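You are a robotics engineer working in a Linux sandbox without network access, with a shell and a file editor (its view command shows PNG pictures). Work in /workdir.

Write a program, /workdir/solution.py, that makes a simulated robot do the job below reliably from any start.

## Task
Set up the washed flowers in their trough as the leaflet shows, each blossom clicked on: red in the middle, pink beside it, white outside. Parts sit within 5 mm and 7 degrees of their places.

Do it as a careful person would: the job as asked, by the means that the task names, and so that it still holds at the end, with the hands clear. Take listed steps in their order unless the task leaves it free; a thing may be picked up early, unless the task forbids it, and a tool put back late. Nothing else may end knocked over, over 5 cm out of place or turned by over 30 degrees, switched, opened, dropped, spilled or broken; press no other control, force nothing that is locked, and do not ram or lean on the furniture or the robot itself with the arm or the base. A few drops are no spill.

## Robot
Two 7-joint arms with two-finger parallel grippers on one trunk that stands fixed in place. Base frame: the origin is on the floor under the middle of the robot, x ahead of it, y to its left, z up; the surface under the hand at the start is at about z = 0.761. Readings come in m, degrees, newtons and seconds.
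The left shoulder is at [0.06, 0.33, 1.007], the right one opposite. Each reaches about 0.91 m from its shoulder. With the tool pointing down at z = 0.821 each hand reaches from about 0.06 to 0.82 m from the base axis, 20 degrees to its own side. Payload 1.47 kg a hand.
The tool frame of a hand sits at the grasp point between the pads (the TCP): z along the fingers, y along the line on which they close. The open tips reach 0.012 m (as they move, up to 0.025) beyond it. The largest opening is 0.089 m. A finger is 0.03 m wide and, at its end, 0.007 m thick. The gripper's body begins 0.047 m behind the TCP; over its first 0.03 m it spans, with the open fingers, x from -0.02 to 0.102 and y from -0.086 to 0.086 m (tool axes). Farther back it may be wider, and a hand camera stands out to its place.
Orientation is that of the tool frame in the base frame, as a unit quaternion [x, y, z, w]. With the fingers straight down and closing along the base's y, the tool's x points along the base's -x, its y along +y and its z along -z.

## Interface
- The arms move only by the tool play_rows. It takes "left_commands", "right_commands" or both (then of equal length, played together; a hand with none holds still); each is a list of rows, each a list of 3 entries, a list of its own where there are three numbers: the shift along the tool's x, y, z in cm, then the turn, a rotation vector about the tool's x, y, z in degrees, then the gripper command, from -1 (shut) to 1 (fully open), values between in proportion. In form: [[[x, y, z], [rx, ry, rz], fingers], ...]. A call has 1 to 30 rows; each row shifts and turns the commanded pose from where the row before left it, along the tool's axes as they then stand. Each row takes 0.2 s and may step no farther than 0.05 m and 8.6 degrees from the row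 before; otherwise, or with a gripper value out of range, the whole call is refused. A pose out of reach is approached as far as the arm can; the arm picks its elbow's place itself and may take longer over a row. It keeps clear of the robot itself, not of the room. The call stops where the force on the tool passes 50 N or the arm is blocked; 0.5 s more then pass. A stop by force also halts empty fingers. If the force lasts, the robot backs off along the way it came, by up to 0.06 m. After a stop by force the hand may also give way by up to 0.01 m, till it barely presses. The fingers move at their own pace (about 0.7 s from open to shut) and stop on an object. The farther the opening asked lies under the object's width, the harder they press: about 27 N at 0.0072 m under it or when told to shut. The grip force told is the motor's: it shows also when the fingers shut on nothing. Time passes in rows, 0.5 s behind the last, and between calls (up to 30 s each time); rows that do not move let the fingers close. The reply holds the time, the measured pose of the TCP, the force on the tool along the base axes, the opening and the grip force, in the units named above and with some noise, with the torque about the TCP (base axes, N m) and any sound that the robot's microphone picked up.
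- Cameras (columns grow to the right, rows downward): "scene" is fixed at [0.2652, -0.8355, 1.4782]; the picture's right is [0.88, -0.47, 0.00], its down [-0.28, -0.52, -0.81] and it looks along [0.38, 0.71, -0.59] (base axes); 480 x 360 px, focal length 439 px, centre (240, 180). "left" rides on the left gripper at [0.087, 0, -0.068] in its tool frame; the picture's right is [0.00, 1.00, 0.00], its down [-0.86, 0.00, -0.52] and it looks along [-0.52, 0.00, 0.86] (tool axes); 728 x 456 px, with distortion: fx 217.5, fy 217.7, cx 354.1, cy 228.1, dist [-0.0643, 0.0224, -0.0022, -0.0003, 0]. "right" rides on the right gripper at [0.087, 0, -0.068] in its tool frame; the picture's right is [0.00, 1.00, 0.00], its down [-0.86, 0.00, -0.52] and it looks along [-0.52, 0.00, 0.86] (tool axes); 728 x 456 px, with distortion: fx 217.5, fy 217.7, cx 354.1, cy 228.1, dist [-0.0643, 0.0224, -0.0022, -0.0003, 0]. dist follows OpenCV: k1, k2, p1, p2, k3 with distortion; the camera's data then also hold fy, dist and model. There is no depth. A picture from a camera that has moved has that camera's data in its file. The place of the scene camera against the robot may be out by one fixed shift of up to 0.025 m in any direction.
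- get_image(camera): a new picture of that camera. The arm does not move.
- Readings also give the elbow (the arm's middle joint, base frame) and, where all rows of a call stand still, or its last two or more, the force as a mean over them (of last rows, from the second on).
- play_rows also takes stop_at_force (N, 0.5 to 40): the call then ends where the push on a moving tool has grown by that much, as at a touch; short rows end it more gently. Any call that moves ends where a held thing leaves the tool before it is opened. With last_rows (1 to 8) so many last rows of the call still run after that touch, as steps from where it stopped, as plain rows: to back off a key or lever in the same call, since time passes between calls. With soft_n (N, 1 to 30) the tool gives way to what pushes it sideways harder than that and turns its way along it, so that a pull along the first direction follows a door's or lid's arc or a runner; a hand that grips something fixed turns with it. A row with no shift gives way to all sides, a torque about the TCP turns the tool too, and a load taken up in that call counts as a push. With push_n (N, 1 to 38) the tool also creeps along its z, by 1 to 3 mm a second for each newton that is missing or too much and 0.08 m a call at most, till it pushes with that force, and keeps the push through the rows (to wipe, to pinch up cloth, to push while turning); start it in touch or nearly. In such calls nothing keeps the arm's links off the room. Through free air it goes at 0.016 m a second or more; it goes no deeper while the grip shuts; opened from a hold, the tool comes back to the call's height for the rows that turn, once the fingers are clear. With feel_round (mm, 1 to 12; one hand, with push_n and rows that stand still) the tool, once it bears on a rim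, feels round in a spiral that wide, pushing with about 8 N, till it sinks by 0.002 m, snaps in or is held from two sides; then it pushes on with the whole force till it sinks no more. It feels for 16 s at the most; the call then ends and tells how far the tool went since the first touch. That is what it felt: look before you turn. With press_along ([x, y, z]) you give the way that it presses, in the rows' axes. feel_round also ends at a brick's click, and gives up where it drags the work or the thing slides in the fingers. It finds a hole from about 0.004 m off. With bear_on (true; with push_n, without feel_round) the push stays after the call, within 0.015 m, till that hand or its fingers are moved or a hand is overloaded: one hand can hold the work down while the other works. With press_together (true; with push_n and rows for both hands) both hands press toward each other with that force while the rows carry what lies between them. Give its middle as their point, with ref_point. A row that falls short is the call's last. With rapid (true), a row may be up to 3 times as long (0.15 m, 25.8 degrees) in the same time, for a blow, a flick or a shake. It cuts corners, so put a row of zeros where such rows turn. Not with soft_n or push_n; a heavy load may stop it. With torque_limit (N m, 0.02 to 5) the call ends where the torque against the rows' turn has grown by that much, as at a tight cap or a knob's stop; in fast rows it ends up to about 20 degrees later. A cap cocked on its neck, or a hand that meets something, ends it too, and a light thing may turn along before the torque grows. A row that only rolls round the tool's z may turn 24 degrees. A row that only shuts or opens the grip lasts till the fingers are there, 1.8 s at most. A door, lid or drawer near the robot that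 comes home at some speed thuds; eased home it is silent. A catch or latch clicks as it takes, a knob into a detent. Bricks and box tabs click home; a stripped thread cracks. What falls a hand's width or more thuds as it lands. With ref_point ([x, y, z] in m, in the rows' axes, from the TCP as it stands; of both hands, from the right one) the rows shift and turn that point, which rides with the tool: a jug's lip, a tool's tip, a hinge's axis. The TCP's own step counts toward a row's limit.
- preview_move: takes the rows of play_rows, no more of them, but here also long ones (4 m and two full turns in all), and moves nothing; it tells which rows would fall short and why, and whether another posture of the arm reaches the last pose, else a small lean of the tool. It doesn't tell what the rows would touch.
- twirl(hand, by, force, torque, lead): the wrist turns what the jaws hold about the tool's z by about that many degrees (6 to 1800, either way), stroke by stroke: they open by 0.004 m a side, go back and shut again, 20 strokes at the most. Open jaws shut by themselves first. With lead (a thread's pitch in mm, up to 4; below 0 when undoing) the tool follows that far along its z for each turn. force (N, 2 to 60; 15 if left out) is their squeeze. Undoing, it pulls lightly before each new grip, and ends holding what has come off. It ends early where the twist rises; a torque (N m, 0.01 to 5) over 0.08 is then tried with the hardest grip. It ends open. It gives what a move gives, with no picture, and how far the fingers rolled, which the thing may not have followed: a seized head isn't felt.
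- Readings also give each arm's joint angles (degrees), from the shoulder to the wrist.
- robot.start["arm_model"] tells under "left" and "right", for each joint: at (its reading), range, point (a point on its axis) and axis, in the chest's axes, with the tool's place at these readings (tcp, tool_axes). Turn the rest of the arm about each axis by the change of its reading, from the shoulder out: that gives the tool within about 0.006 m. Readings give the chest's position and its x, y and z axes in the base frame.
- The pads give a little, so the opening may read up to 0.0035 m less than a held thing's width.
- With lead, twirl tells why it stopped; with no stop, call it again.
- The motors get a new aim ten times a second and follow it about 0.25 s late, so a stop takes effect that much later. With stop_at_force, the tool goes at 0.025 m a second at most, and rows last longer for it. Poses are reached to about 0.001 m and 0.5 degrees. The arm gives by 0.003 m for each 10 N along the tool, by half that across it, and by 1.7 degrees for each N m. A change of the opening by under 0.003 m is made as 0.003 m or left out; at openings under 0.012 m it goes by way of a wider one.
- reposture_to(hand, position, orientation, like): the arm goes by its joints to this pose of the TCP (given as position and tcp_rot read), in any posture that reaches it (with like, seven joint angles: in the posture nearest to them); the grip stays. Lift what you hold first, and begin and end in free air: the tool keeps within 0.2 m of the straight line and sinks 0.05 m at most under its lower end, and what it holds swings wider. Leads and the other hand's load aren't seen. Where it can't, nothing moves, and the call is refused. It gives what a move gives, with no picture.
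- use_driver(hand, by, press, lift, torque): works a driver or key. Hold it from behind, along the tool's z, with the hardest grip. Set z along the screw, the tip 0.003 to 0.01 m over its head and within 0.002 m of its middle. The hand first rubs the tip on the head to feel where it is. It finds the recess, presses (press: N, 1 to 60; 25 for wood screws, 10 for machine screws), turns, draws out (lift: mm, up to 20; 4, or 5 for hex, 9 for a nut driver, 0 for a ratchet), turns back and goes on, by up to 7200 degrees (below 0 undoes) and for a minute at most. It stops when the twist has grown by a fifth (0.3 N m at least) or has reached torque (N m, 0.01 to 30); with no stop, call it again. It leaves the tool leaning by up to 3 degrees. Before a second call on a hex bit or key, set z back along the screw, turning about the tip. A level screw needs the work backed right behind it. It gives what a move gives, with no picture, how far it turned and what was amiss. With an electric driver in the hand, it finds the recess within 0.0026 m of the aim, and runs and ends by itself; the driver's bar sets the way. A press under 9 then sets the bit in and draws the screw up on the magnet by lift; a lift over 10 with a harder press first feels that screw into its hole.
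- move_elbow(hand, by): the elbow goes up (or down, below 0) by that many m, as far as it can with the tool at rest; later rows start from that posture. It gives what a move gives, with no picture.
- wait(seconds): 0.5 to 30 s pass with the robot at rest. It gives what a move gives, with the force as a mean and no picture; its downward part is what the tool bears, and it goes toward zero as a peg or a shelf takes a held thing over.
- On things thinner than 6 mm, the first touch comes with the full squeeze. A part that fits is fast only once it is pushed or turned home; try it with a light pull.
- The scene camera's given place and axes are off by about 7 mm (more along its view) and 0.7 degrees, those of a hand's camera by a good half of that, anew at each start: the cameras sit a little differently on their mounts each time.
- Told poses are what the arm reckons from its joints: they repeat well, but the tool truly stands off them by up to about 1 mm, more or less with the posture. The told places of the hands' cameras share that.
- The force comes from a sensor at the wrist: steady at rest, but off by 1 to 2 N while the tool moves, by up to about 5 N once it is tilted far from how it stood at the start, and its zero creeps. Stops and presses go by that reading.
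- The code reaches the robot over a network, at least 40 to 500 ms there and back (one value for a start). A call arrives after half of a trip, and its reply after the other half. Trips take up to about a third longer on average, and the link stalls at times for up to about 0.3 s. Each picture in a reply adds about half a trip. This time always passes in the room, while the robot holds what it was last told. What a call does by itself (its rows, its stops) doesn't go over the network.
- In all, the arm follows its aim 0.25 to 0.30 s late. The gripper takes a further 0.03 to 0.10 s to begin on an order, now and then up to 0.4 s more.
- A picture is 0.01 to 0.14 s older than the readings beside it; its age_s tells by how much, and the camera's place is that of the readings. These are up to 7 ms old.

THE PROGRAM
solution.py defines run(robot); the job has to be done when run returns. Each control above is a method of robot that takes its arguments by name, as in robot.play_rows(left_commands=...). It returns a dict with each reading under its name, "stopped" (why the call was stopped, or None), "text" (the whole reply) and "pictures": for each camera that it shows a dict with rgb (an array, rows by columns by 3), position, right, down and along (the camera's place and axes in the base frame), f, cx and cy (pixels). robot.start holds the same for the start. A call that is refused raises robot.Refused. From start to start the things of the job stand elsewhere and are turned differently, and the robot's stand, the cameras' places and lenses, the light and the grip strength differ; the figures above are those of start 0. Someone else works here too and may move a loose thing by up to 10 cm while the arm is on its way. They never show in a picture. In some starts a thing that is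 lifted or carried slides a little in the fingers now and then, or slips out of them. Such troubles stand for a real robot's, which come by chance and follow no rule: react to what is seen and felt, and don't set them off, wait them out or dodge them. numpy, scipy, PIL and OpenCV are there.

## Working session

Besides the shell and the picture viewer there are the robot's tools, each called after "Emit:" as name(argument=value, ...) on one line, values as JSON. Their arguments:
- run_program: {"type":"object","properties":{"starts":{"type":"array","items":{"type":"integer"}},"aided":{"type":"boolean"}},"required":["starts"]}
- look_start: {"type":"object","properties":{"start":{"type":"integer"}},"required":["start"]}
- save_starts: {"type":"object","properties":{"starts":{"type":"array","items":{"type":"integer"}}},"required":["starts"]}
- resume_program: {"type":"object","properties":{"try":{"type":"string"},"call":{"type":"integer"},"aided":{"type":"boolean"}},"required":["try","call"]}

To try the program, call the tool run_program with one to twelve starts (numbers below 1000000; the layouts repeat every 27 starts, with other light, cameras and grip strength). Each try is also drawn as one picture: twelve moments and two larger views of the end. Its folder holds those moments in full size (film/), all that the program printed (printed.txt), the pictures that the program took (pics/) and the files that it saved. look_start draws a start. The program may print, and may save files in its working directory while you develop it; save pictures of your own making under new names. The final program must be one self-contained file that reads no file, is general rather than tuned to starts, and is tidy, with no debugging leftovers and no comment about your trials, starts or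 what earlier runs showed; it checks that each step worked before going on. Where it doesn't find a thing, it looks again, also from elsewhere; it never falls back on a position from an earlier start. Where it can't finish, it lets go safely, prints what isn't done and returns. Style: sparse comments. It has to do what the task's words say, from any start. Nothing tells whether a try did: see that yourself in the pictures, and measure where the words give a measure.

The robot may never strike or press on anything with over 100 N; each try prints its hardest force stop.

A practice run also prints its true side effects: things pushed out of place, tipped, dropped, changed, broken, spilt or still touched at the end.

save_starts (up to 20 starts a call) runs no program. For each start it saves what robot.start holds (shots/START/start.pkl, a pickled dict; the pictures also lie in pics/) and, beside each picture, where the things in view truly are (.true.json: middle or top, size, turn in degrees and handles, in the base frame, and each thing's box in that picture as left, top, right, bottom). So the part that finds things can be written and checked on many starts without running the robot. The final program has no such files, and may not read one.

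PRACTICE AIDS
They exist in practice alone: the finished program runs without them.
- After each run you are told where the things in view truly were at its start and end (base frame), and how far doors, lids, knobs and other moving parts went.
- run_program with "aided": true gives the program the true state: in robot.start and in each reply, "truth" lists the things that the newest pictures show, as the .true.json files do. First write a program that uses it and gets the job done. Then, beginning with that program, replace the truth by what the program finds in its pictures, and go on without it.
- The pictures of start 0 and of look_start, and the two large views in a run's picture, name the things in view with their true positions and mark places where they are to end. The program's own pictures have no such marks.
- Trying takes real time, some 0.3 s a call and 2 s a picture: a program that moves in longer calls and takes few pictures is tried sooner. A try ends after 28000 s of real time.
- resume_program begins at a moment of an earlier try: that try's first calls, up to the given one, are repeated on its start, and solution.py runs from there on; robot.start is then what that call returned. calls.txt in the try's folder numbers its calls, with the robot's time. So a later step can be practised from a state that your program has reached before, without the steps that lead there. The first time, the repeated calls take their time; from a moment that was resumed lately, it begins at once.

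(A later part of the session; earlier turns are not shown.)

```bash
cd /workdir && cat src/10_geometry.py src/30_view.py src/35_calib.py
```

```text
"""Builds the flower arrangement: holder into the trough, five stems, then five blossoms."""
from contextlib import suppress
from functools import cache, cached_property, partial
from itertools import combinations, groupby, product

import cv2
import numpy as np
from scipy import ndimage
from scipy.optimize import least_squares
from scipy.sparse.csgraph import dijkstra
from scipy.spatial.distance import cdist
from scipy.spatial.transform import Rotation

MM, FAR = 0.001, 0.2
X, Y, Z = np.eye(3)
DOWN = np.diag([-1.0, 1.0, -1.0])
norm = np.linalg.norm


class Setback(Exception):
    """A step did not work out; it may be tried again."""


SETBACKS = Setback, ValueError, IndexError  # the fits raise the latter two on pictures that show too little


# ---------------------------------------------------------------- geometry

def unit(v):
    v = np.asarray(v, float)
    return v / np.maximum(norm(v, axis=-1, keepdims=True), 1e-12)


def across(v, axis):
    return v - np.sum(v * axis, -1, keepdims=True) * axis


def angle(a, b):
    return np.degrees(np.arccos(np.clip(unit(a) @ unit(b), -1, 1)))


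def turn(axis, degrees):
    return Rotation.from_rotvec(np.radians(degrees) * axis).as_matrix()


def pose(rotation=np.eye(3), position=(0, 0, 0)):
    frame = np.eye(4)
    frame[:3, :3], frame[:3, 3] = rotation, position
    return frame


def flat_pose(x, y, z, yaw):
    return pose(turn(Z, yaw), (x, y, z))


def axis_pose(position, axis, towards=X):
    """A frame with its z along the axis and its x as near to `towards` as can be."""
    z = unit(axis)
    x = across(towards, z)
    x = unit(x if norm(x) > 0.05 else across(np.roll(towards, 1), z))
    return pose(np.column_stack([x, np.cross(z, x), z]), position)


def inverse(frame):
    return pose(frame[:3, :3].T, -frame[:3, :3].T @ frame[:3, 3])


def apply(frame, points):
    origin = frame[:3, 3] if frame.ndim == 2 else frame[..., None, :3, 3]
    return np.asarray(points, float) @ np.swapaxes(frame[..., :3, :3], -1, -2) + origin


def shifted(frame, by):
    return pose(frame[:3, :3], frame[:3, 3] + by)


def nudged(frame, steps):
    """Moves a frame along its own axes; a step is three millimetres and three degrees."""
    steps = np.asarray(steps, float)
    moves = np.tile(np.eye(4), (*steps.shape[:-1], 1, 1))
    moves.reshape(-1, 4, 4)[:, :3, :3] = Rotation.from_rotvec(steps.reshape(-1, 6)[:, 3:], degrees=True).as_matrix()
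    moves[..., :3, 3] = steps[..., :3] * MM
    return frame @ moves


def raised(frame, by):
    return shifted(frame, by * frame[:3, 2])


def step_between(a, b):
    change = inverse(a) @ b
    return change[:3, 3], Rotation.from_matrix(change[:3, :3]).as_rotvec(degrees=True)


def balls_along(a, b, radius, count):
    return np.column_stack([np.linspace(a, b, count), np.full(count, radius)])


def moved_balls(frames, balls):
    centres = apply(frames, balls[:, :3])
    return np.concatenate([centres, np.broadcast_to(balls[:, 3:], (*centres.shape[:-1], 1))], -1)


def grown(balls, by):
    return balls + [0, 0, 0, by]


def batches(items, size=4000):
    return (items[first:first + size] for first in range(0, len(items), size))


class Obstacles:
    """Boxes (frame, half sizes) and groups of balls (x, y, z, radius)."""

    def __init__(self, boxes=(), groups=()):
        self.boxes, self.groups = list(boxes), list(groups)

    def around(self, point, radius):
        """Only the obstacles that come within the radius of the point."""
        ball = np.array([(*point, radius)])
        return Obstacles([box for box in self.boxes if Obstacles([box]).gap(ball) < 0],
                         [group for group in self.groups if Obstacles(groups=[group]).gap(ball) < 0])

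    def padded(self, by):
        return Obstacles(self.boxes, [grown(group, by) for group in self.groups])

    def plus(self, *groups):
        return Obstacles(self.boxes, [*self.groups, *groups])

    def gaps(self, balls):
        """How far each of the balls stays from the obstacles, up to FAR."""
        flat = balls.reshape(-1, 4)
        gap = np.full(len(flat), FAR)
        for frame, half in self.boxes:
            outside = np.abs(apply(inverse(frame), flat[:, :3]).T) - half[:, None]
            gap = np.minimum(gap, norm(np.maximum(outside, 0), axis=0) + np.minimum(outside.max(0), 0) - flat[:, 3])
        for group in self.groups:
            middle = group[:, :3].mean(0)
            size = (norm(group[:, :3] - middle, axis=1) + group[:, 3]).max()
            for near in batches(np.flatnonzero(norm(flat[:, :3] - middle, axis=1) - size - flat[:, 3] < gap)):
                gap[near] = np.minimum(gap[near], (cdist(flat[near, :3], group[:, :3]) - group[:, 3]).min(1) - flat[near, 3])
        return gap.reshape(balls.shape[:-1])

    def gap(self, balls):
        return self.gaps(balls).min(-1)

    def ranges(self, eye, rays):
        """How far each ray gets from the eye."""
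        ranges = np.full(len(rays), 9.0)
        for group in self.groups:
            centres = group[:, :3] - eye
            grazing = np.sqrt(np.abs((centres ** 2).sum(1) - group[:, 3] ** 2))
            for batch in batches(np.arange(len(rays))):
                ahead = rays[batch] @ centres.T
                ranges[batch] = np.minimum(ranges[batch], np.where(ahead > grazing, ahead, 9).min(1))
        for frame, half in self.boxes:
            start, way = apply(inverse(frame), eye), frame[:3, :3].T @ rays.T + 1e-12
            middle, spread = -start[:, None] / way, half[:, None] / np.abs(way)
            enter, leave = (middle - spread).max(0), (middle + spread).min(0)
            ranges = np.minimum(ranges, np.where((enter > 0) & (enter < leave), enter, 9))
        return ranges

    def hide(self, eye, points):
        return self.ranges(eye, unit(points - eye)) < norm(points - eye, axis=-1) - 4 * MM


# ---------------------------------------------------------------- pictures

FIXED_POINT = 4096


def compact(image):
    return np.round(image * FIXED_POINT).astype(np.int16)


def sample(image, pixels):
    pixels = np.asarray(pixels, np.float32)
    flat = pixels.reshape(-1, 2)
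    padded = np.vstack([flat, np.zeros((-len(flat) % 512, 2), np.float32)]).reshape(-1, 512, 2)
    values = cv2.remap(image, padded, None, cv2.INTER_LINEAR, borderMode=cv2.BORDER_REPLICATE)
    values = values.reshape(-1, *image.shape[2:])[:len(flat)].reshape(pixels.shape[:-1] + image.shape[2:])
    return values / np.float32(FIXED_POINT if image.dtype == np.int16 else 1)


def blurred(image, sigma):
    return cv2.GaussianBlur(np.asarray(image, np.float32), (0, 0), sigma)


def ramp(values, low, high):
    return np.clip((values - low) / (high - low), 0, 1)


class View:
    """One picture of a hand camera."""

    def __init__(self, picture, arm):
        self.arm, self.opening = arm, arm.width
        self.rgb = np.ascontiguousarray(picture["rgb"], np.uint8)
        axes = np.column_stack([picture["right"], picture["down"], picture["along"]])
        self.told = pose(Rotation.from_matrix(axes).as_matrix(), picture["position"])
        self.mount = inverse(arm.frame) @ self.told
        self.hiders = Obstacles()
        self.focal = np.array([picture["f"], picture.get("fy", picture["f"])])
        self.centre = np.array([picture["cx"], picture["cy"]]) - 0.5
        self.distortion = np.array(picture.get("dist", np.zeros(5)), float)

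    @property
    def frame(self):
        return self.told @ self.arm.lens_fix

    @property
    def tool(self):
        return self.told @ inverse(self.arm.mount)

    @property
    def position(self):
        return self.frame[:3, 3]

    def project(self, points):
        local = apply(inverse(self.frame), points)
        x, y = np.moveaxis(np.clip(local[..., :2] / np.maximum(local[..., 2:], 1e-6), -3, 3), -1, 0)
        k1, k2, p1, p2, k3 = self.distortion
        r = x * x + y * y
        gain = 1 + r * (k1 + r * (k2 + r * k3))
        bent = np.stack([x * gain + 2 * p1 * x * y + p2 * (r + 2 * x * x),
                         y * gain + 2 * p2 * x * y + p1 * (r + 2 * y * y)], -1)
        return np.where(r[..., None] < 4.5, bent * self.focal + self.centre, -1e3)

    def bearings(self, pixels):
        flat = (np.asarray(pixels, float).reshape(-1, 1, 2) - self.centre) / self.focal
        flat = cv2.undistortPoints(flat, np.eye(3), self.distortion)[:, 0]
        return unit(np.column_stack([flat, np.ones(len(flat))]))

    def rays(self, pixels):
        return self.bearings(pixels) @ self.frame[:3, :3].T

    def at(self, channel, points):
        return sample(getattr(self, channel), self.project(points))

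    def shows(self, points):
        return (self.at("clear", points) > 0.99) & ~self.hiders.hide(self.position, points)

    def forget_colours(self):
        for name, member in vars(View).items():
            if isinstance(member, cached_property):
                vars(self).pop(name, None)

    def contrast(self, kind, pixels, normals):
        """How strongly a light, dark, black or green thing ends at the pixels."""
        inside, outside = pixels - normals, pixels + normals
        if kind == "green":
            change = norm(sample(self.tones, inside) - sample(self.tones, outside), axis=-1)
            return change / 2 * sample(self.greenish, inside - unit(normals))
        change = sample(self.light, inside) - sample(self.light, outside)
        return change * {"light": 1, "dark": -1, "black": -0.25}[kind]

    @cached_property
    def clear(self):
        """One where the picture is not taken up by the camera's own hand."""
        mask = np.pad(compact(np.ones(np.subtract(self.rgb.shape[:2], 4))), 2)
        self.blot(mask, moved_balls(self.tool, grown(finger_balls(self.opening), MM)))
        mask[max(0, round(self.project(apply(self.tool, (0.023, 0, -0.045)))[1])):] = 0
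        return mask

    def room(self, farthest):
        """For each pixel, how far the camera sees before a known thing or its own hand."""
        height, width = self.clear.shape
        pixels = np.stack(np.meshgrid(np.arange(1.5, width, 4), np.arange(1.5, height, 4)), -1)
        ranges = self.hiders.ranges(self.position, self.rays(pixels)).reshape(pixels.shape[:2])
        return cv2.resize(compact(np.minimum(ranges, farthest)), (width, height)) * (self.clear > 0)

    def blot(self, image, balls):
        for ball, pixel in zip(balls, self.project(balls[:, :3])):
            size = self.focal[0] * ball[3] / max(apply(inverse(self.frame), ball[:3])[2], 0.01)
            cv2.circle(image, (round(pixel[0]), round(pixel[1])), round(size), 0, -1)

    @cached_property
    def light(self):
        return compact(np.log(blurred(self.rgb.mean(2), 0.6) + 25))

    @cached_property
    def tones(self):
        return compact(np.log(blurred(self.rgb, 0.6) / self.arm.tint + 8))

    def mix(self, red, green, blue):
        return cv2.transform(self.tones.astype(np.float32), np.array([[red, green, blue]]) / FIXED_POINT)

    @property
    def green(self):
        return self.mix(-0.5, 1, -0.5)

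    @property
    def warm(self):
        return self.mix(1, 0, -1)

    def lime(self, leniency):
        """High on stems and blossom sockets, low on the bluer holder."""
        lime = np.minimum(np.minimum(self.mix(0, 1, -1), 1.6 * self.green), self.mix(-5, 5, 0) + 0.3)
        return compact(ramp(lime + leniency, 0.22, 0.42) * ramp(self.warm + leniency, -0.15, 0.05))

    @cached_property
    def stem_like(self):
        return self.lime(0)

    @cached_property
    def greenish(self):
        return self.lime(0.1)

    @cached_property
    def petal_like(self):
        """High on rosy colours, and on grey that is broken up by folds."""
        folds, green = blurred(np.abs(blurred(self.light, 0.7) - blurred(self.light, 3)), 2.5) / FIXED_POINT, self.green
        grey = ramp(-green, -0.1, -0.05) * ramp(-np.abs(self.warm), -0.4, -0.25)
        return compact(np.maximum(ramp(-green, 0.1, 0.2), 0.9 * grey * ramp(folds, 0.01, 0.028)))

    @cached_property
    def holder_like(self):
        """High on a dull green, low on the brighter cloth and the yellower stems."""
        green, warm = blurred(self.green, 1), blurred(self.warm, 1)
        return compact(ramp(green, 0.05, 0.13) * ramp(-green, -0.5, -0.38) * ramp(-warm, -0.18, -0.03))


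def edge(a, b, outward, count):
    """Points of a straight edge, each with its tangent and its outward direction."""
    points = np.linspace(a, b, count)
    return np.stack(np.broadcast_arrays(points, unit(points[-1] - points[0]), unit(outward)), 1)


def moved_edges(frame, edges):
    return edges @ frame[:3, :3].T + np.outer([1, 0, 0], frame[:3, 3])


class Tracing:
    """The edges of a thing at a guessed frame, as one view would show them."""

    def __init__(self, view, frame, edges, kind):
        self.view, self.frame, self.kind = view, frame, kind
        self.points = apply(inverse(frame), edges[:, 0])
        pixels = view.project(edges[:, 0])
        normals = unit(view.project(edges[:, 0] + MM * edges[:, 1]) - pixels)[:, ::-1] * [1, -1]
        outward = view.project(edges[:, 0] + MM * edges[:, 2]) - pixels
        self.normals = normals * np.sign((outward * normals).sum(1))[:, None]

    def pixels(self, steps):
        return self.view.project(apply(nudged(self.frame, steps), self.points))

    def match(self, steps, width):
        return np.tanh(self.view.contrast(self.kind, self.pixels(steps), width * self.normals).clip(0) / 0.15).sum(-1)

    def find(self, step, reach):
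        """Looks across each edge for its true place; returns how far each find is trusted."""
        offsets = np.arange(-reach - 0.5, reach + 0.51, 0.5)
        pixels, normals = self.pixels(step), self.normals[:, None]
        fall = self.view.contrast(self.kind, pixels[:, None] + offsets[:, None] * normals, normals)
        peaks = (fall[:, 1:-1] >= fall[:, :-2]) & (fall[:, 1:-1] >= fall[:, 2:])
        best = 1 + (peaks * fall[:, 1:-1] * (1 - 0.5 * (offsets[1:-1] / reach) ** 2)).argmax(1)
        before, peak, after = (fall[np.arange(len(best)), best + i] for i in (-1, 0, 1))
        fine = np.clip((after - before) / np.maximum(2 * (2 * peak - before - after), 1e-9), -1, 1)
        self.found = pixels + (offsets[best] + fine / 2)[:, None] * self.normals
        return ((peak > 0.04) & (peak >= before) & (peak >= after)) * np.minimum(1, peak / 0.15)

    def misses(self, steps):
        return ((self.pixels(steps) - self.found) * self.normals).sum(-1)


def fit_tracings(tracings, spread, reaches=(3, 2, 1.5)):
    """The step, of about `spread` at most, that fits the tracings best, and the share of each that fits."""
    spread, random = np.maximum(spread, 1e-3), np.random.default_rng(0)
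    count, steps = sum(len(t.points) for t in tracings), np.zeros((12, 6))
    for scale, width in ((1, 2.5), (0.5, 2.5), (0.25, 2), (0.12, 1.5), (0.06, 1.2)):
        steps = np.vstack([steps, np.repeat(steps, 45, 0) + scale * spread * random.normal(size=(540, 6))])
        scores = sum(t.match(steps, width) for t in tracings) / count - 0.006 * ((steps / spread) ** 2).sum(1)
        steps = steps[np.argsort(-scores)[:12]]
    step, prior = steps[0], np.diag(spread ** -2)
    for reach in reaches:
        trusts = [t.find(step, reach) for t in tracings]
        miss = np.hstack([t.misses(step) for t in tracings])
        slope = (np.hstack([t.misses(step + 0.01 * np.eye(6)) for t in tracings]) - miss).T / 0.01
        trust, change = np.hstack(trusts) * (np.abs(slope).max(1) < 100), np.zeros(6)
        for scale in (1, 0.6, 0.4, 0.4):
            weighted = slope.T * trust / (1 + ((miss + slope @ change) / max(1, scale * reach)) ** 2) ** 2
            change = -np.linalg.solve(weighted @ slope + prior, weighted @ miss + prior @ step)
        step = step + change
    return step, [(np.abs(t.misses(step)) < 1.2) & (trust > 0) for t, trust in zip(tracings, trusts)]


class Fit:
    """A thing's pose refined against its outline in several views.

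    `support` is the share of the outline that fits, and `views` are those that bear it out."""

    def __init__(self, guess, outline, views, kind, spread, pivot=0.0, hiders=Obstacles()):
        centre, tracings = raised(guess, pivot), []
        for view in views:
            edges = outline(guess, view)
            if len(edges):
                edges = edges[view.shows(edges[:, 0]) & ~hiders.hide(view.position, edges[:, 0])]
            if len(edges) >= 6:
                tracings.append(Tracing(view, centre, edges, kind))
        step, seen = fit_tracings(tracings, spread) if tracings else (np.zeros(6), [])
        self.frame = raised(nudged(centre, step), -pivot)
        self.support = np.hstack(seen + [False]).mean()
        self.views = [t.view for t, fits in zip(tracings, seen) if fits.mean() > 0.4 and fits.sum() >= 6]


def pinned_down(*fits, apart=30):
    """Whether two views from sides that many degrees apart bear out all the fits."""
    frame = fits[0].frame
    sights = [unit(across(view.position - frame[:3, 3], frame[:3, 2]))
              for view in fits[0].views if all(view in fit.views for fit in fits)]
    return any(apart < angle(a, b) < 180 - apart for a, b in combinations(sights, 2))


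# ---------------------------------------------------------------- camera calibration

def finger_outline(opening):
    tip, half, edges = tip_reach(opening) / MM, opening / 2 / MM, []
    for side in (-1, 1):
        pad, back = side * (half + 0.3), side * (half + 6.65)
        edges += [edge((16, back, tip - 4), (16, back, tip - 13), side * Y, 6),
                  edge((14.7, pad + side * 2.4, tip - 1.35), (14.7, pad + side * 4.7, tip - 1.35), X + Z, 4),
                  edge((10, pad, tip - 1.1), (-10, pad, tip - 1.1), -side * Y, 10),
                  edge((-14.7, pad, tip - 6), (-14.7, pad, tip - 30), -side * Y, 10)]
    return np.vstack(edges) * [[MM], [1], [1]]


def matched_bearings(views):
    sift, features, pairs = cv2.SIFT_create(1200, contrastThreshold=0.012), [], []
    for view in views:
        points, marks = sift.detectAndCompute(view.rgb.mean(2).astype(np.uint8), np.uint8(view.clear > 0))
        if len(points) > 10:
            features.append((view, view.bearings([np.subtract(p.pt, 0.25) for p in points]), marks))
    for (first, a, marks_a), (second, b, marks_b) in combinations(features, 2):
        matches = [(m.queryIdx, m.trainIdx) for m, rival in cv2.BFMatcher().knnMatch(marks_a, marks_b, k=2)
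                   if m.distance < 0.8 * rival.distance]
        if len(matches) > 5 and norm(first.position - second.position) > 0.03:
            i, j = np.transpose(matches)
            pairs.append((first, a[i], second, b[j]))
    return pairs


def calibrate(arm, views):
    """Finds how the camera sits on its mount: its place from the fingers, its turn from the scene."""
    mount = arm.mount
    arm.lens_fix = np.eye(4)
    step, seen = fit_tracings([Tracing(view, view.frame, moved_edges(view.tool, finger_outline(view.opening)), "black")
                               for view in views if view.opening > 0.015], [4, 4, 8, 0.3, 0.3, 0.3], (12, 6, 3, 2))
    if np.hstack(seen).mean() < 0.6:
        raise Setback(f"the {arm.side} camera does not show its fingers clearly")
    arm.lens_fix = inverse(nudged(np.eye(4), step))
    pivot = pose(position=apply(inverse(mount @ arm.lens_fix), (0.005, 0, 0.008)))
    pairs = matched_bearings(views)

    def turned(twist):
        return arm.lens_fix @ nudged(pivot, [0, 0, 0, *twist]) @ inverse(pivot)

    def misses(twist):
        fix, out = turned(twist), []
        for first, a, second, b in pairs:
            one, two = first.told @ fix, second.told @ fix
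            a, b, base = a @ one[:3, :3].T, b @ two[:3, :3].T, unit(two[:3, 3] - one[:3, 3])
            out.append(first.focal[0] * (np.cross(base, a) * b).sum(1)
                       / np.hypot(norm(np.cross(base, a), axis=1), norm(np.cross(base, b), axis=1)))
        return np.concatenate(out + [2 * twist])

    twist = np.zeros(3)
    for gate, scale in ((5, 1.5), (2, 0.5)):
        near = np.abs(misses(twist)) < gate
        twist = least_squares(lambda t: misses(t)[near], twist, loss="cauchy", f_scale=scale).x
    arm.lens_fix = turned(twist)


def balance(arm, views, bench):
    """Takes the grey board as the camera's neutral colour."""
    spots = apply(bench, [(x, y, 0) for x in np.linspace(-0.17, 0.05, 15) for y in np.linspace(-0.36, 0.36, 45)])
    colours = np.vstack([view.at("rgb", spots)[view.at("clear", spots) > 0.99] for view in views]) + 1
    arm.tint = np.median(colours / colours.mean(1, keepdims=True), 0).astype(np.float32)
    for view in views:
        view.forget_colours()
```

Emit:
run_program(starts=[209,210,211,212,213,214,215,216,217,218,219,220], aided=false)

```text
start 209: the program ran to its end; ended at 1011 s after 408 calls; force stops 0; side effects: none; picture: runs/024_start209/film.png
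truly, at the start (base frame, m): stem holder middle [0.408, -0.216, 0.804], turned 90.0 degrees; leafy stem middle [0.543, 0.168, 0.779], turned 166.0 degrees; leafy stem middle [0.485, 0.382, 0.771], turned -72.0 degrees; leafy stem middle [0.608, 0.127, 0.778], turned 121.0 degrees; leafy stem middle [0.508, 0.049, 0.779], turned 113.0 degrees; leafy stem middle [0.505, 0.118, 0.779], turned -91.0 degrees; white blossom middle [0.556, -0.292, 0.785], turned -91.0 degrees; pink blossom middle [0.485, -0.255, 0.785], turned 166.0 degrees; red blossom middle [0.623, -0.384, 0.785], turned 177.0 degrees; pink blossom middle [0.58, -0.226, 0.785], turned 165.0 degrees; white blossom middle [0.508, -0.385, 0.785], turned 180.0 degrees; flower board middle [0.524, -0.048, 0.777], turned -89.0 degrees; flower trough middle [0.584, -0.046, 0.789], turned -89.0 degrees
truly, at the end (base frame, m): stem holder middle [0.585, -0.046, 0.81], turned 92.0 degrees; leafy stem middle [0.586, -0.09, 0.878], turned -108.0 degrees; leafy stem middle [0.584, -0.001, 0.878], turned -72.0 degrees; leafy stem middle [0.587, -0.132, 0.864], turned 52.0 degrees; leafy stem middle [0.584, -0.046, 0.888], turned 89.0 degrees; leafy stem middle [0.582, 0.04, 0.864], turned 29.0 degrees; white blossom middle [0.589, -0.168, 0.945], turned -130.0 degrees; pink blossom middle [0.584, 0.019, 0.965], turned 94.0 degrees; red blossom middle [0.584, -0.046, 0.978], turned -136.0 degrees; pink blossom middle [0.587, -0.11, 0.965], turned -148.0 degrees; white blossom middle [0.58, 0.077, 0.945], turned 109.0 degrees; tall wardrobe door middle [0.57, 0.81, 1.019], turned to 0.0 degrees (shut 0.0, open 100.0)
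truly, parts that move: tall wardrobe door turns from 0 (shut) to 100 (open) degrees: 0 at the start, 0 to 0 on the way, 0 at the end
Done: holder in the trough.
Done: middle stem.
Done: inner left stem.
Done: inner right stem.
Done: outer left stem.
Done: outer right stem.
Done: middle red blossom.
Done: inner left pink blossom.
Done: inner right pink blossom.
Done: outer left white blossom.
Done: outer right white blossom.
Done: middle flower upright.
The flowers are set up.

start 210: the program ran to its end; ended at 1011 s after 390 calls; force stops 0; side effects: none; picture: runs/024_start210/film.png
truly, at the start (base frame, m): stem holder middle [0.443, 0.205, 0.806], turned 78.0 degrees; leafy stem middle [0.686, 0.333, 0.776], turned 157.0 degrees; leafy stem middle [0.548, 0.146, 0.78], turned 137.0 degrees; leafy stem middle [0.452, -0.085, 0.78], turned -156.0 degrees; leafy stem middle [0.546, 0.434, 0.772], turned -92.0 degrees; leafy stem middle [0.507, 0.09, 0.78], turned -2.0 degrees; white blossom middle [0.558, -0.198, 0.787], turned -144.0 degrees; pink blossom middle [0.483, -0.207, 0.787], turned -95.0 degrees; red blossom middle [0.594, -0.349, 0.787], turned 70.0 degrees; pink blossom middle [0.634, -0.179, 0.787], turned -78.0 degrees; white blossom middle [0.461, -0.326, 0.787], turned -174.0 degrees; flower board middle [0.526, 0.0, 0.779], turned -95.0 degrees; flower trough middle [0.586, -0.005, 0.79], turned -95.0 degrees
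truly, at the end (base frame, m): stem holder middle [0.586, -0.004, 0.812], turned 84.0 degrees; leafy stem middle [0.578, -0.089, 0.865], turned 66.0 degrees; leafy stem middle [0.591, 0.041, 0.879], turned -149.0 degrees; leafy stem middle [0.586, -0.004, 0.89], turned 94.0 degrees; leafy stem middle [0.595, 0.082, 0.865], turned -54.0 degrees; leafy stem middle [0.582, -0.048, 0.879], turned 85.0 degrees; white blossom middle [0.599, 0.118, 0.947], turned -54.0 degrees; pink blossom middle [0.594, 0.061, 0.966], turned 58.0 degrees; red blossom middle [0.586, -0.004, 0.979], turned 98.0 degrees; pink blossom middle [0.581, -0.067, 0.966], turned -21.0 degrees; white blossom middle [0.575, -0.125, 0.947], turned 164.0 degrees
Done: holder in the trough.
Done: middle stem.
Done: inner left stem.
Done: inner right stem.
Done: outer left stem.
Done: outer right stem.
Done: middle red blossom.
Done: inner left pink blossom.
Done: inner right pink blossom.
Done: outer left white blossom.
Done: outer right white blossom.
Done: middle flower upright.
The flowers are set up.

start 211: the program ran to its end; ended at 1621 s after 772 calls; force stops 0; side effects: none; picture: runs/024_start211/film.png
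truly, at the start (base frame, m): stem holder middle [0.496, -0.05, 0.802], turned 103.0 degrees; leafy stem middle [0.551, 0.169, 0.777], turned -67.0 degrees; leafy stem middle [0.46, 0.152, 0.772], turned 124.0 degrees; leafy stem middle [0.656, 0.146, 0.775], turned -58.0 degrees; leafy stem middle [0.562, 0.098, 0.777], turned -39.0 degrees; leafy stem middle [0.466, 0.292, 0.774], turned 57.0 degrees; white blossom middle [0.668, -0.264, 0.783], turned -86.0 degrees; pink blossom middle [0.601, -0.235, 0.783], turned -16.0 degrees; red blossom middle [0.701, -0.37, 0.783], turned 149.0 degrees; pink blossom middle [0.662, -0.185, 0.783], turned -86.0 degrees; white blossom middle [0.506, -0.298, 0.783], turned -118.0 degrees; flower board middle [0.585, -0.02, 0.775], turned -86.0 degrees; flower trough middle [0.645, -0.015, 0.786], turned -86.0 degrees
truly, at the end (base frame, m): stem holder middle [0.644, -0.017, 0.808], turned 94.0 degrees; leafy stem middle [0.647, -0.061, 0.875], turned 136.0 degrees; leafy stem middle [0.644, -0.018, 0.886], turned 65.0 degrees; leafy stem middle [0.65, -0.103, 0.861], turned 56.0 degrees; leafy stem middle [0.638, 0.069, 0.861], turned 111.0 degrees; leafy stem middle [0.641, 0.027, 0.875], turned 44.0 degrees; white blossom middle [0.668, -0.264, 0.783], turned -86.0 degrees; pink blossom middle [0.601, -0.235, 0.783], turned -16.0 degrees; red blossom middle [0.785, 0.027, 0.78], turned -177.0 degrees; pink blossom middle [0.662, -0.185, 0.783], turned -86.0 degrees; white blossom middle [0.506, -0.298, 0.783], turned -118.0 degrees
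Done: holder in the trough.
Done: middle stem.
Done: inner left stem.
Done: inner right stem.
Done: outer left stem.
Done: outer right stem.
Setback: the red blossom is not where it was seen.
Setback: the red blossom and its seat were not seen clearly.
Setback: the red blossom is not where it was seen.
Setback: the fingers did not get hold of the red blossom.
Setback: the red blossom slipped out of the fingers.
Setback: the red blossom cannot be gripped.
Setback: the red blossom cannot be gripped.
Setback: the red blossom cannot be gripped.
Setback: the red blossom cannot be gripped.
Setback: the red blossom cannot be gripped.
Not done: middle red blossom, inner left pink blossom, inner right pink blossom, outer left white blossom, outer right white blossom, middle flower upright.

start 212: the program ran to its end; ended at 1048 s after 449 calls; force stops 0; side effects: none; picture: runs/024_start212/film.png
truly, at the start (base frame, m): stem holder middle [0.467, -0.033, 0.811], turned -115.0 degrees; leafy stem middle [0.48, 0.352, 0.79], turned -18.0 degrees; leafy stem middle [0.484, 0.139, 0.786], turned 114.0 degrees; leafy stem middle [0.588, 0.199, 0.785], turned 97.0 degrees; leafy stem middle [0.41, 0.254, 0.783], turned 122.0 degrees; leafy stem middle [0.447, 0.36, 0.786], turned -98.0 degrees; white blossom middle [0.586, -0.264, 0.792], turned 21.0 degrees; pink blossom middle [0.506, -0.177, 0.792], turned -87.0 degrees; red blossom middle [0.657, -0.358, 0.782], turned 106.0 degrees; pink blossom middle [0.607, -0.101, 0.792], turned -126.0 degrees; white blossom middle [0.501, -0.301, 0.792], turned -107.0 degrees; flower board middle [0.52, 0.034, 0.784], turned -87.0 degrees; flower trough middle [0.58, 0.037, 0.796], turned -87.0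 degrees
truly, at the end (base frame, m): stem holder middle [0.579, 0.037, 0.817], turned -87.0 degrees; leafy stem middle [0.579, 0.037, 0.895], turned -17.0 degrees; leafy stem middle [0.577, 0.082, 0.884], turned 97.0 degrees; leafy stem middle [0.581, -0.007, 0.884], turned 63.0 degrees; leafy stem middle [0.583, -0.049, 0.871], turned -44.0 degrees; leafy stem middle [0.575, 0.123, 0.871], turned 110.0 degrees; white blossom middle [0.574, 0.16, 0.952], turned 19.0 degrees; pink blossom middle [0.575, 0.102, 0.971], turned -22.0 degrees; red blossom middle [0.579, 0.037, 0.984], turned -175.0 degrees; pink blossom middle [0.582, -0.027, 0.971], turned -141.0 degrees; white blossom middle [0.584, -0.085, 0.952], turned -165.0 degrees; flower board middle [0.52, 0.034, 0.784], turned -87.0 degrees
Setback: the fingers did not get hold of the holder.
Done: holder in the trough.
Done: middle stem.
Done: inner left stem.
Done: inner right stem.
Done: outer left stem.
Done: outer right stem.
Done: middle red blossom.
Done: inner left pink blossom.
Done: inner right pink blossom.
Done: outer left white blossom.
Done: outer right white blossom.
Done: middle flower upright.
The flowers are set up.

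start 213: the program ran to its end; ended at 928 s after 407 calls; force stops 0; side effects: none; picture: runs/024_start213/film.png
truly, at the start (base frame, m): stem holder middle [0.481, 0.083, 0.798], turned -55.0 degrees; leafy stem middle [0.588, 0.19, 0.772], turned 96.0 degrees; leafy stem middle [0.593, 0.251, 0.789], turned -97.0 degrees; leafy stem middle [0.686, 0.385, 0.767], turned 27.0 degrees; leafy stem middle [0.429, 0.266, 0.766], turned -71.0 degrees; leafy stem middle [0.471, 0.389, 0.771], turned -157.0 degrees; white blossom middle [0.644, -0.192, 0.779], turned -86.0 degrees; pink blossom middle [0.58, -0.243, 0.779], turned 141.0 degrees; red blossom middle [0.631, -0.331, 0.771], turned -150.0 degrees; pink blossom middle [0.653, -0.094, 0.779], turned 179.0 degrees; white blossom middle [0.467, -0.278, 0.779], turned 148.0 degrees; flower board middle [0.561, 0.053, 0.771], turned -86.0 degrees; flower trough middle [0.621, 0.057, 0.782], turned -86.0 degrees
truly, at the end (base frame, m): stem holder middle [0.62, 0.058, 0.804], turned -86.0 degrees; leafy stem middle [0.617, 0.103, 0.871], turned 110.0 degrees; leafy stem middle [0.627, -0.027, 0.857], turned 76.0 degrees; leafy stem middle [0.623, 0.014, 0.871], turned 62.0 degrees; leafy stem middle [0.614, 0.144, 0.857], turned -45.0 degrees; leafy stem middle [0.619, 0.058, 0.882], turned 98.0 degrees; white blossom middle [0.63, -0.064, 0.939], turned -102.0 degrees; pink blossom middle [0.616, 0.123, 0.958], turned 63.0 degrees; red blossom middle [0.619, 0.058, 0.971], turned -131.0 degrees; pink blossom middle [0.625, -0.006, 0.958], turned 125.0 degrees; white blossom middle [0.611, 0.181, 0.938], turned -103.0 degrees; flower board middle [0.561, 0.053, 0.771], turned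 -86.0 degrees
Done: holder in the trough.
Done: middle stem.
Done: inner left stem.
Done: inner right stem.
Done: outer left stem.
Done: outer right stem.
Done: middle red blossom.
Done: inner left pink blossom.
Done: inner right pink blossom.
Done: outer left white blossom.
Done: outer right white blossom.
Done: middle flower upright.
The flowers are set up.

start 214: the program ran to its end; ended at 999 s after 445 calls; force stops 0; side effects: none; picture: runs/024_start214/film.png
truly, at the start (base frame, m): stem holder middle [0.41, 0.015, 0.801], turned 85.0 degrees; leafy stem middle [0.386, 0.276, 0.775], turned 30.0 degrees; leafy stem middle [0.492, -0.018, 0.776], turned 2.0 degrees; leafy stem middle [0.46, 0.325, 0.775], turned 137.0 degrees; leafy stem middle [0.396, 0.166, 0.774], turned 42.0 degrees; leafy stem middle [0.509, 0.178, 0.776], turned -12.0 degrees; white blossom middle [0.582, -0.266, 0.782], turned -86.0 degrees; pink blossom middle [0.444, -0.239, 0.782], turned 129.0 degrees; red blossom middle [0.53, -0.39, 0.782], turned 63.0 degrees; pink blossom middle [0.578, -0.168, 0.782], turned -120.0 degrees; white blossom middle [0.412, -0.318, 0.782], turned 84.0 degrees; flower board middle [0.501, -0.02, 0.774], turned -86.0 degrees; flower trough middle [0.561, -0.017, 0.786], turned -86.0 degrees; flower leaflet middle [0.833, -0.367, 0.888], turned -86.0 degrees
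truly, at the end (base frame, m): stem holder middle [0.56, -0.016, 0.807], turned 94.0 degrees; leafy stem middle [0.563, -0.061, 0.874], turned 47.0 degrees; leafy stem middle [0.56, -0.016, 0.885], turned 47.0 degrees; leafy stem middle [0.554, 0.07, 0.861], turned 85.0 degrees; leafy stem middle [0.557, 0.028, 0.874], turned 32.0 degrees; leafy stem middle [0.566, -0.102, 0.861], turned 30.0 degrees; white blossom middle [0.553, 0.106, 0.942], turned 17.0 degrees; pink blossom middle [0.556, 0.048, 0.961], turned 82.0 degrees; red blossom middle [0.56, -0.016, 0.974], turned 96.0 degrees; pink blossom middle [0.564, -0.081, 0.961], turned -115.0 degrees; white blossom middle [0.569, -0.138, 0.942], turned 78.0 degrees; tall wardrobe door middle [0.513, 0.838, 1.016], turned to 0.0 degrees (shut 0.0, open 100.0)
truly, parts that move: tall wardrobe door turns from 0 (shut) to 100 (open) degrees: 0 at the start, 0 to 0 on the way, 0 at the end
Setback: the fingers did not get hold of the holder.
Done: holder in the trough.
Done: middle stem.
Done: inner left stem.
Done: inner right stem.
Done: outer left stem.
Done: outer right stem.
Done: middle red blossom.
Done: inner left pink blossom.
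Done: inner right pink blossom.
Done: outer left white blossom.
Done: outer right white blossom.
Done: middle flower upright.
The flowers are set up.

start 215: the program ran to its end; ended at 1387 s after 543 calls; force stops 0; side effects: none; picture: runs/024_start215/film.png
truly, at the start (base frame, m): stem holder middle [0.45, -0.1, 0.808], turned -107.0 degrees; leafy stem middle [0.443, 0.251, 0.783], turned 130.0 degrees; leafy stem middle [0.45, 0.08, 0.783], turned 140.0 degrees; leafy stem middle [0.632, 0.102, 0.78], turned -76.0 degrees; leafy stem middle [0.589, 0.287, 0.85], turned 130.0 degrees; leafy stem middle [0.408, 0.133, 0.778], turned -78.0 degrees; white blossom middle [0.638, -0.335, 0.789], turned 66.0 degrees; pink blossom middle [0.429, -0.285, 0.789], turned 131.0 degrees; red blossom middle [0.599, -0.417, 0.789], turned -170.0 degrees; pink blossom middle [0.549, -0.24, 0.789], turned 108.0 degrees; white blossom middle [0.522, -0.386, 0.789], turned -50.0 degrees; flower trough middle [0.589, -0.063, 0.793], turned -87.0 degrees; flower board middle [0.529, -0.066, 0.781], turned -87.0 degrees; flower leaflet middle [0.869, -0.407, 0.895], turned -85.0 degrees
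truly, at the end (base frame, m): stem holder middle [0.59, -0.064, 0.814], turned -87.0 degrees; leafy stem middle [0.587, -0.019, 0.882], turned 97.0 degrees; leafy stem middle [0.592, -0.108, 0.882], turned -94.0 degrees; leafy stem middle [0.595, -0.15, 0.868], turned 76.0 degrees; leafy stem middle [0.59, -0.064, 0.892], turned 93.0 degrees; leafy stem middle [0.585, 0.022, 0.868], turned -10.0 degrees; white blossom middle [0.583, 0.058, 0.949], turned 96.0 degrees; pink blossom middle [0.586, 0.001, 0.968], turned 60.0 degrees; red blossom middle [0.59, -0.064, 0.982], turned -127.0 degrees; pink blossom middle [0.593, -0.128, 0.968], turned 81.0 degrees; white blossom middle [0.597, -0.186, 0.949], turned 0.0 degrees; tall wardrobe door middle [0.55, 0.793, 1.023], turned to 0.0 degrees (shut 0.0, open 100.0)
truly, parts that move: tall wardrobe door turns from 0 (shut) to 100 (open) degrees: 0 at the start, 0 to 0 on the way, 0 at the end
Done: holder in the trough.
Done: middle stem.
Done: inner left stem.
Done: inner right stem.
Done: outer left stem.
Done: outer right stem.
Done: middle red blossom.
Done: inner left pink blossom.
Done: inner right pink blossom.
Setback: the blossom does not click on.
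Done: outer left white blossom.
Setback: the white blossom cannot be gripped.
Done: outer right white blossom.
Done: middle flower upright.
The flowers are set up.

start 216: the program ran to its end; ended at 948 s after 414 calls; force stops 0; side effects: none; picture: runs/024_start216/film.png
truly, at the start (base frame, m): stem holder middle [0.45, -0.111, 0.808], turned -71.0 degrees; leafy stem middle [0.385, 0.097, 0.776], turned 71.0 degrees; leafy stem middle [0.612, 0.154, 0.783], turned 165.0 degrees; leafy stem middle [0.461, 0.175, 0.783], turned -101.0 degrees; leafy stem middle [0.518, 0.145, 0.785], turned -39.0 degrees; leafy stem middle [0.411, 0.158, 0.781], turned 81.0 degrees; white blossom middle [0.544, -0.299, 0.789], turned 163.0 degrees; pink blossom middle [0.496, -0.235, 0.789], turned -88.0 degrees; red blossom middle [0.608, -0.375, 0.789], turned 33.0 degrees; pink blossom middle [0.584, -0.192, 0.789], turned -88.0 degrees; white blossom middle [0.438, -0.32, 0.789], turned -145.0 degrees; flower board middle [0.513, -0.024, 0.781], turned -88.0 degrees; flower trough middle [0.573, -0.022, 0.793], turned -88.0 degrees; flower leaflet middle [0.791, -0.374, 0.895], turned -88.0 degrees
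truly, at the end (base frame, m): stem holder middle [0.572, -0.023, 0.814], turned 92.0 degrees; leafy stem middle [0.57, 0.022, 0.882], turned 55.0 degrees; leafy stem middle [0.571, -0.022, 0.892], turned 90.0 degrees; leafy stem middle [0.575, -0.109, 0.868], turned 76.0 degrees; leafy stem middle [0.569, 0.063, 0.868], turned 60.0 degrees; leafy stem middle [0.574, -0.067, 0.882], turned 53.0 degrees; white blossom middle [0.569, 0.1, 0.949], turned 90.0 degrees; pink blossom middle [0.569, 0.042, 0.969], turned 166.0 degrees; red blossom middle [0.571, -0.022, 0.982], turned 65.0 degrees; pink blossom middle [0.576, -0.087, 0.969], turned -70.0 degrees; white blossom middle [0.578, -0.145, 0.949], turned 171.0 degrees; flower leaflet middle [0.791, -0.374, 0.895], turned -88.0 degrees
Done: holder in the trough.
Done: middle stem.
Done: inner left stem.
Done: inner right stem.
Done: outer left stem.
Done: outer right stem.
Done: middle red blossom.
Done: inner left pink blossom.
Done: inner right pink blossom.
Done: outer left white blossom.
Done: outer right white blossom.
Done: middle flower upright.
The flowers are set up.

start 217: the program ran to its end; ended at 2324 s after 974 calls; force stops 0; side effects: posy bloom4 on the floor; picture: runs/024_start217/film.png
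truly, at the start (base frame, m): stem holder middle [0.44, 0.22, 0.814], turned 121.0 degrees; leafy stem middle [0.498, 0.442, 0.789], turned 9.0 degrees; leafy stem middle [0.364, 0.403, 0.788], turned 150.0 degrees; leafy stem middle [0.434, 0.068, 0.789], turned -35.0 degrees; leafy stem middle [0.397, 0.484, 0.789], turned 100.0 degrees; leafy stem middle [0.57, 0.27, 0.796], turned -126.0 degrees; white blossom middle [0.497, -0.122, 0.795], turned 122.0 degrees; pink blossom middle [0.393, -0.046, 0.795], turned 136.0 degrees; red blossom middle [0.55, -0.221, 0.795], turned -2.0 degrees; pink blossom middle [0.524, -0.016, 0.795], turned -87.0 degrees; white blossom middle [0.428, -0.152, 0.795], turned 18.0 degrees; flower board middle [0.496, 0.128, 0.787], turned -83.0 degrees; flower trough middle [0.556, 0.135, 0.799], turned -83.0 degrees
truly, at the end (base frame, m): stem holder middle [0.555, 0.135, 0.82], turned 97.0 degrees; leafy stem middle [0.56, 0.091, 0.887], turned 103.0 degrees; leafy stem middle [0.565, 0.05, 0.874], turned 28.0 degrees; leafy stem middle [0.55, 0.179, 0.887], turned 89.0 degrees; leafy stem middle [0.544, 0.221, 0.874], turned 106.0 degrees; leafy stem middle [0.554, 0.135, 0.898], turned 156.0 degrees; white blossom middle [0.54, 0.257, 0.955], turned 17.0 degrees; pink blossom middle [0.548, 0.2, 0.974], turned -179.0 degrees; red blossom middle [0.554, 0.135, 0.987], turned -100.0 degrees; pink blossom middle [0.563, 0.071, 0.974], turned -43.0 degrees; white blossom middle [0.179, -0.417, 0.025], turned -92.0 degrees; flower board middle [0.496, 0.128, 0.787], turned -83.0 degrees; flower trough middle [0.556, 0.135, 0.799], turned -83.0 degrees
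truly, parts that move: trigger turns from 0 (shut) to 22 (open) degrees: -0 at the start, -0 to -0 on the way, -0 at the end; tall wardrobe door turns from 0 (shut) to 100 (open) degrees: 0 at the start, 0 to 0 on the way, 0 at the end
Done: holder in the trough.
Done: middle stem.
Done: inner left stem.
Done: inner right stem.
Done: outer left stem.
Done: outer right stem.
Done: middle red blossom.
Done: inner left pink blossom.
Done: inner right pink blossom.
Setback: the left arm fell short.
Setback: the white blossom is no longer under the hand.
Done: outer left white blossom.
Setback: the white blossom is not where it was seen.
Setback: the white blossom is not where it was seen.
Setback: the white blossom is not where it was seen.
Setback: the white blossom is not where it was seen.
Setback: the right arm fell short.
Setback: the white blossom is not where it was seen.
Setback: the white blossom cannot be gripped.
Setback: the white blossom is not where it was seen.
Setback: the white blossom is not where it was seen.
Setback: the white blossom is not where it was seen.
Not done: outer right white blossom, middle flower upright.

start 218: the program ran to its end; ended at 1283 s after 530 calls; force stops 0; side effects: none; picture: runs/024_start218/film.png
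truly, at the start (base frame, m): stem holder middle [0.436, -0.087, 0.804], turned -74.0 degrees; leafy stem middle [0.501, 0.125, 0.778], turned -96.0 degrees; leafy stem middle [0.587, 0.165, 0.778], turned -164.0 degrees; leafy stem middle [0.483, 0.388, 0.77], turned -79.0 degrees; leafy stem middle [0.484, 0.083, 0.778], turned 55.0 degrees; leafy stem middle [0.494, 0.171, 0.778], turned 44.0 degrees; white blossom middle [0.653, -0.235, 0.785], turned 43.0 degrees; pink blossom middle [0.44, -0.245, 0.785], turned -92.0 degrees; red blossom middle [0.592, -0.339, 0.785], turned -88.0 degrees; pink blossom middle [0.585, -0.153, 0.785], turned 47.0 degrees; white blossom middle [0.518, -0.258, 0.785], turned -97.0 degrees; flower board middle [0.535, -0.013, 0.777], turned -88.0 degrees; flower trough middle [0.595, -0.011, 0.788], turned -88.0 degrees
truly, at the end (base frame, m): stem holder middle [0.596, -0.011, 0.81], turned -88.0 degrees; leafy stem middle [0.594, 0.034, 0.877], turned 99.0 degrees; leafy stem middle [0.599, -0.097, 0.863], turned -102.0 degrees; leafy stem middle [0.594, 0.075, 0.863], turned -2.0 degrees; leafy stem middle [0.598, -0.055, 0.877], turned 53.0 degrees; leafy stem middle [0.596, -0.01, 0.888], turned 89.0 degrees; white blossom middle [0.6, -0.133, 0.944], turned 36.0 degrees; pink blossom middle [0.593, 0.054, 0.964], turned 74.0 degrees; red blossom middle [0.596, -0.01, 0.977], turned -160.0 degrees; pink blossom middle [0.599, -0.075, 0.964], turned 31.0 degrees; white blossom middle [0.593, 0.111, 0.944], turned -172.0 degrees
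Done: holder in the trough.
Done: middle stem.
Done: inner left stem.
Done: inner right stem.
Done: outer left stem.
Done: outer right stem.
Setback: the red blossom is not where it was seen.
Setback: the fingers did not get hold of the red blossom.
Done: middle red blossom.
Done: inner left pink blossom.
Done: inner right pink blossom.
Done: outer left white blossom.
Done: outer right white blossom.
Done: middle flower upright.
The flowers are set up.

start 219: the program ran to its end; ended at 1194 s after 461 calls; force stops 0; side effects: none; picture: runs/024_start219/film.png
truly, at the start (base frame, m): stem holder middle [0.517, -0.022, 0.803], turned -116.0 degrees; leafy stem middle [0.527, 0.243, 0.795], turned -112.0 degrees; leafy stem middle [0.506, 0.158, 0.778], turned 108.0 degrees; leafy stem middle [0.67, 0.158, 0.775], turned -95.0 degrees; leafy stem middle [0.508, 0.201, 0.779], turned -35.0 degrees; leafy stem middle [0.485, 0.294, 0.778], turned -5.0 degrees; white blossom middle [0.615, -0.257, 0.784], turned -91.0 degrees; pink blossom middle [0.439, -0.191, 0.784], turned 139.0 degrees; red blossom middle [0.638, -0.357, 0.784], turned 1.0 degrees; pink blossom middle [0.551, -0.149, 0.784], turned -178.0 degrees; white blossom middle [0.524, -0.295, 0.784], turned -91.0 degrees; flower board middle [0.556, -0.005, 0.776], turned -91.0 degrees; flower trough middle [0.616, -0.007, 0.788], turned -91.0 degrees
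truly, at the end (base frame, m): stem holder middle [0.616, -0.008, 0.809], turned -91.0 degrees; leafy stem middle [0.616, -0.009, 0.887], turned 113.0 degrees; leafy stem middle [0.618, 0.078, 0.863], turned 105.0 degrees; leafy stem middle [0.614, -0.094, 0.863], turned 25.0 degrees; leafy stem middle [0.615, -0.053, 0.877], turned 16.0 degrees; leafy stem middle [0.616, 0.036, 0.877], turned -38.0 degrees; white blossom middle [0.612, -0.13, 0.944], turned -90.0 degrees; pink blossom middle [0.616, 0.056, 0.964], turned 48.0 degrees; red blossom middle [0.616, -0.009, 0.977], turned -13.0 degrees; pink blossom middle [0.614, -0.073, 0.964], turned -144.0 degrees; white blossom middle [0.619, 0.114, 0.944], turned -158.0 degrees
Done: holder in the trough.
Done: middle stem.
Done: inner left stem.
Done: inner right stem.
Done: outer left stem.
Setback: the stem slipped out of the fingers.
Done: outer right stem.
Done: middle red blossom.
Done: inner left pink blossom.
Done: inner right pink blossom.
Done: outer left white blossom.
Done: outer right white blossom.
Done: middle flower upright.
The flowers are set up.

start 220: the program ran to its end; ended at 1043 s after 479 calls; force stops 0; side effects: none; picture: runs/024_start220/film.png
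truly, at the start (base frame, m): stem holder middle [0.591, -0.007, 0.813], turned -90.0 degrees; leafy stem middle [0.759, 0.385, 0.78], turned 67.0 degrees; leafy stem middle [0.605, 0.125, 0.788], turned 47.0 degrees; leafy stem middle [0.568, 0.11, 0.793], turned 164.0 degrees; leafy stem middle [0.52, 0.018, 0.783], turned -32.0 degrees; leafy stem middle [0.615, 0.335, 0.788], turned 100.0 degrees; white blossom middle [0.708, -0.256, 0.794], turned -89.0 degrees; pink blossom middle [0.521, -0.277, 0.794], turned 96.0 degrees; red blossom middle [0.729, -0.355, 0.794], turned 7.0 degrees; pink blossom middle [0.641, -0.194, 0.794], turned -59.0 degrees; white blossom middle [0.619, -0.297, 0.794], turned -89.0 degrees; flower board middle [0.641, -0.006, 0.786], turned -89.0 degrees; flower trough middle [0.701, -0.006, 0.798], turned -89.0 degrees
truly, at the end (base frame, m): stem holder middle [0.702, -0.007, 0.819], turned -89.0 degrees; leafy stem middle [0.703, -0.093, 0.873], turned 11.0 degrees; leafy stem middle [0.701, 0.037, 0.887], turned 107.0 degrees; leafy stem middle [0.702, -0.008, 0.897], turned -85.0 degrees; leafy stem middle [0.701, 0.079, 0.873], turned 83.0 degrees; leafy stem middle [0.702, -0.052, 0.887], turned 68.0 degrees; white blossom middle [0.704, -0.13, 0.954], turned -123.0 degrees; pink blossom middle [0.702, 0.057, 0.973], turned 39.0 degrees; red blossom middle [0.702, -0.008, 0.987], turned 5.0 degrees; pink blossom middle [0.703, -0.072, 0.974], turned -53.0 degrees; white blossom middle [0.701, 0.115, 0.954], turned -56.0 degrees
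Done: holder in the trough.
Done: middle stem.
Done: inner left stem.
Done: inner right stem.
Setback: the stem is not where it was seen.
Done: outer left stem.
Done: outer right stem.
Done: middle red blossom.
Done: inner left pink blossom.
Done: inner right pink blossom.
Done: outer left white blossom.
Done: outer right white blossom.
Done: middle flower upright.
The flowers are set up.
```

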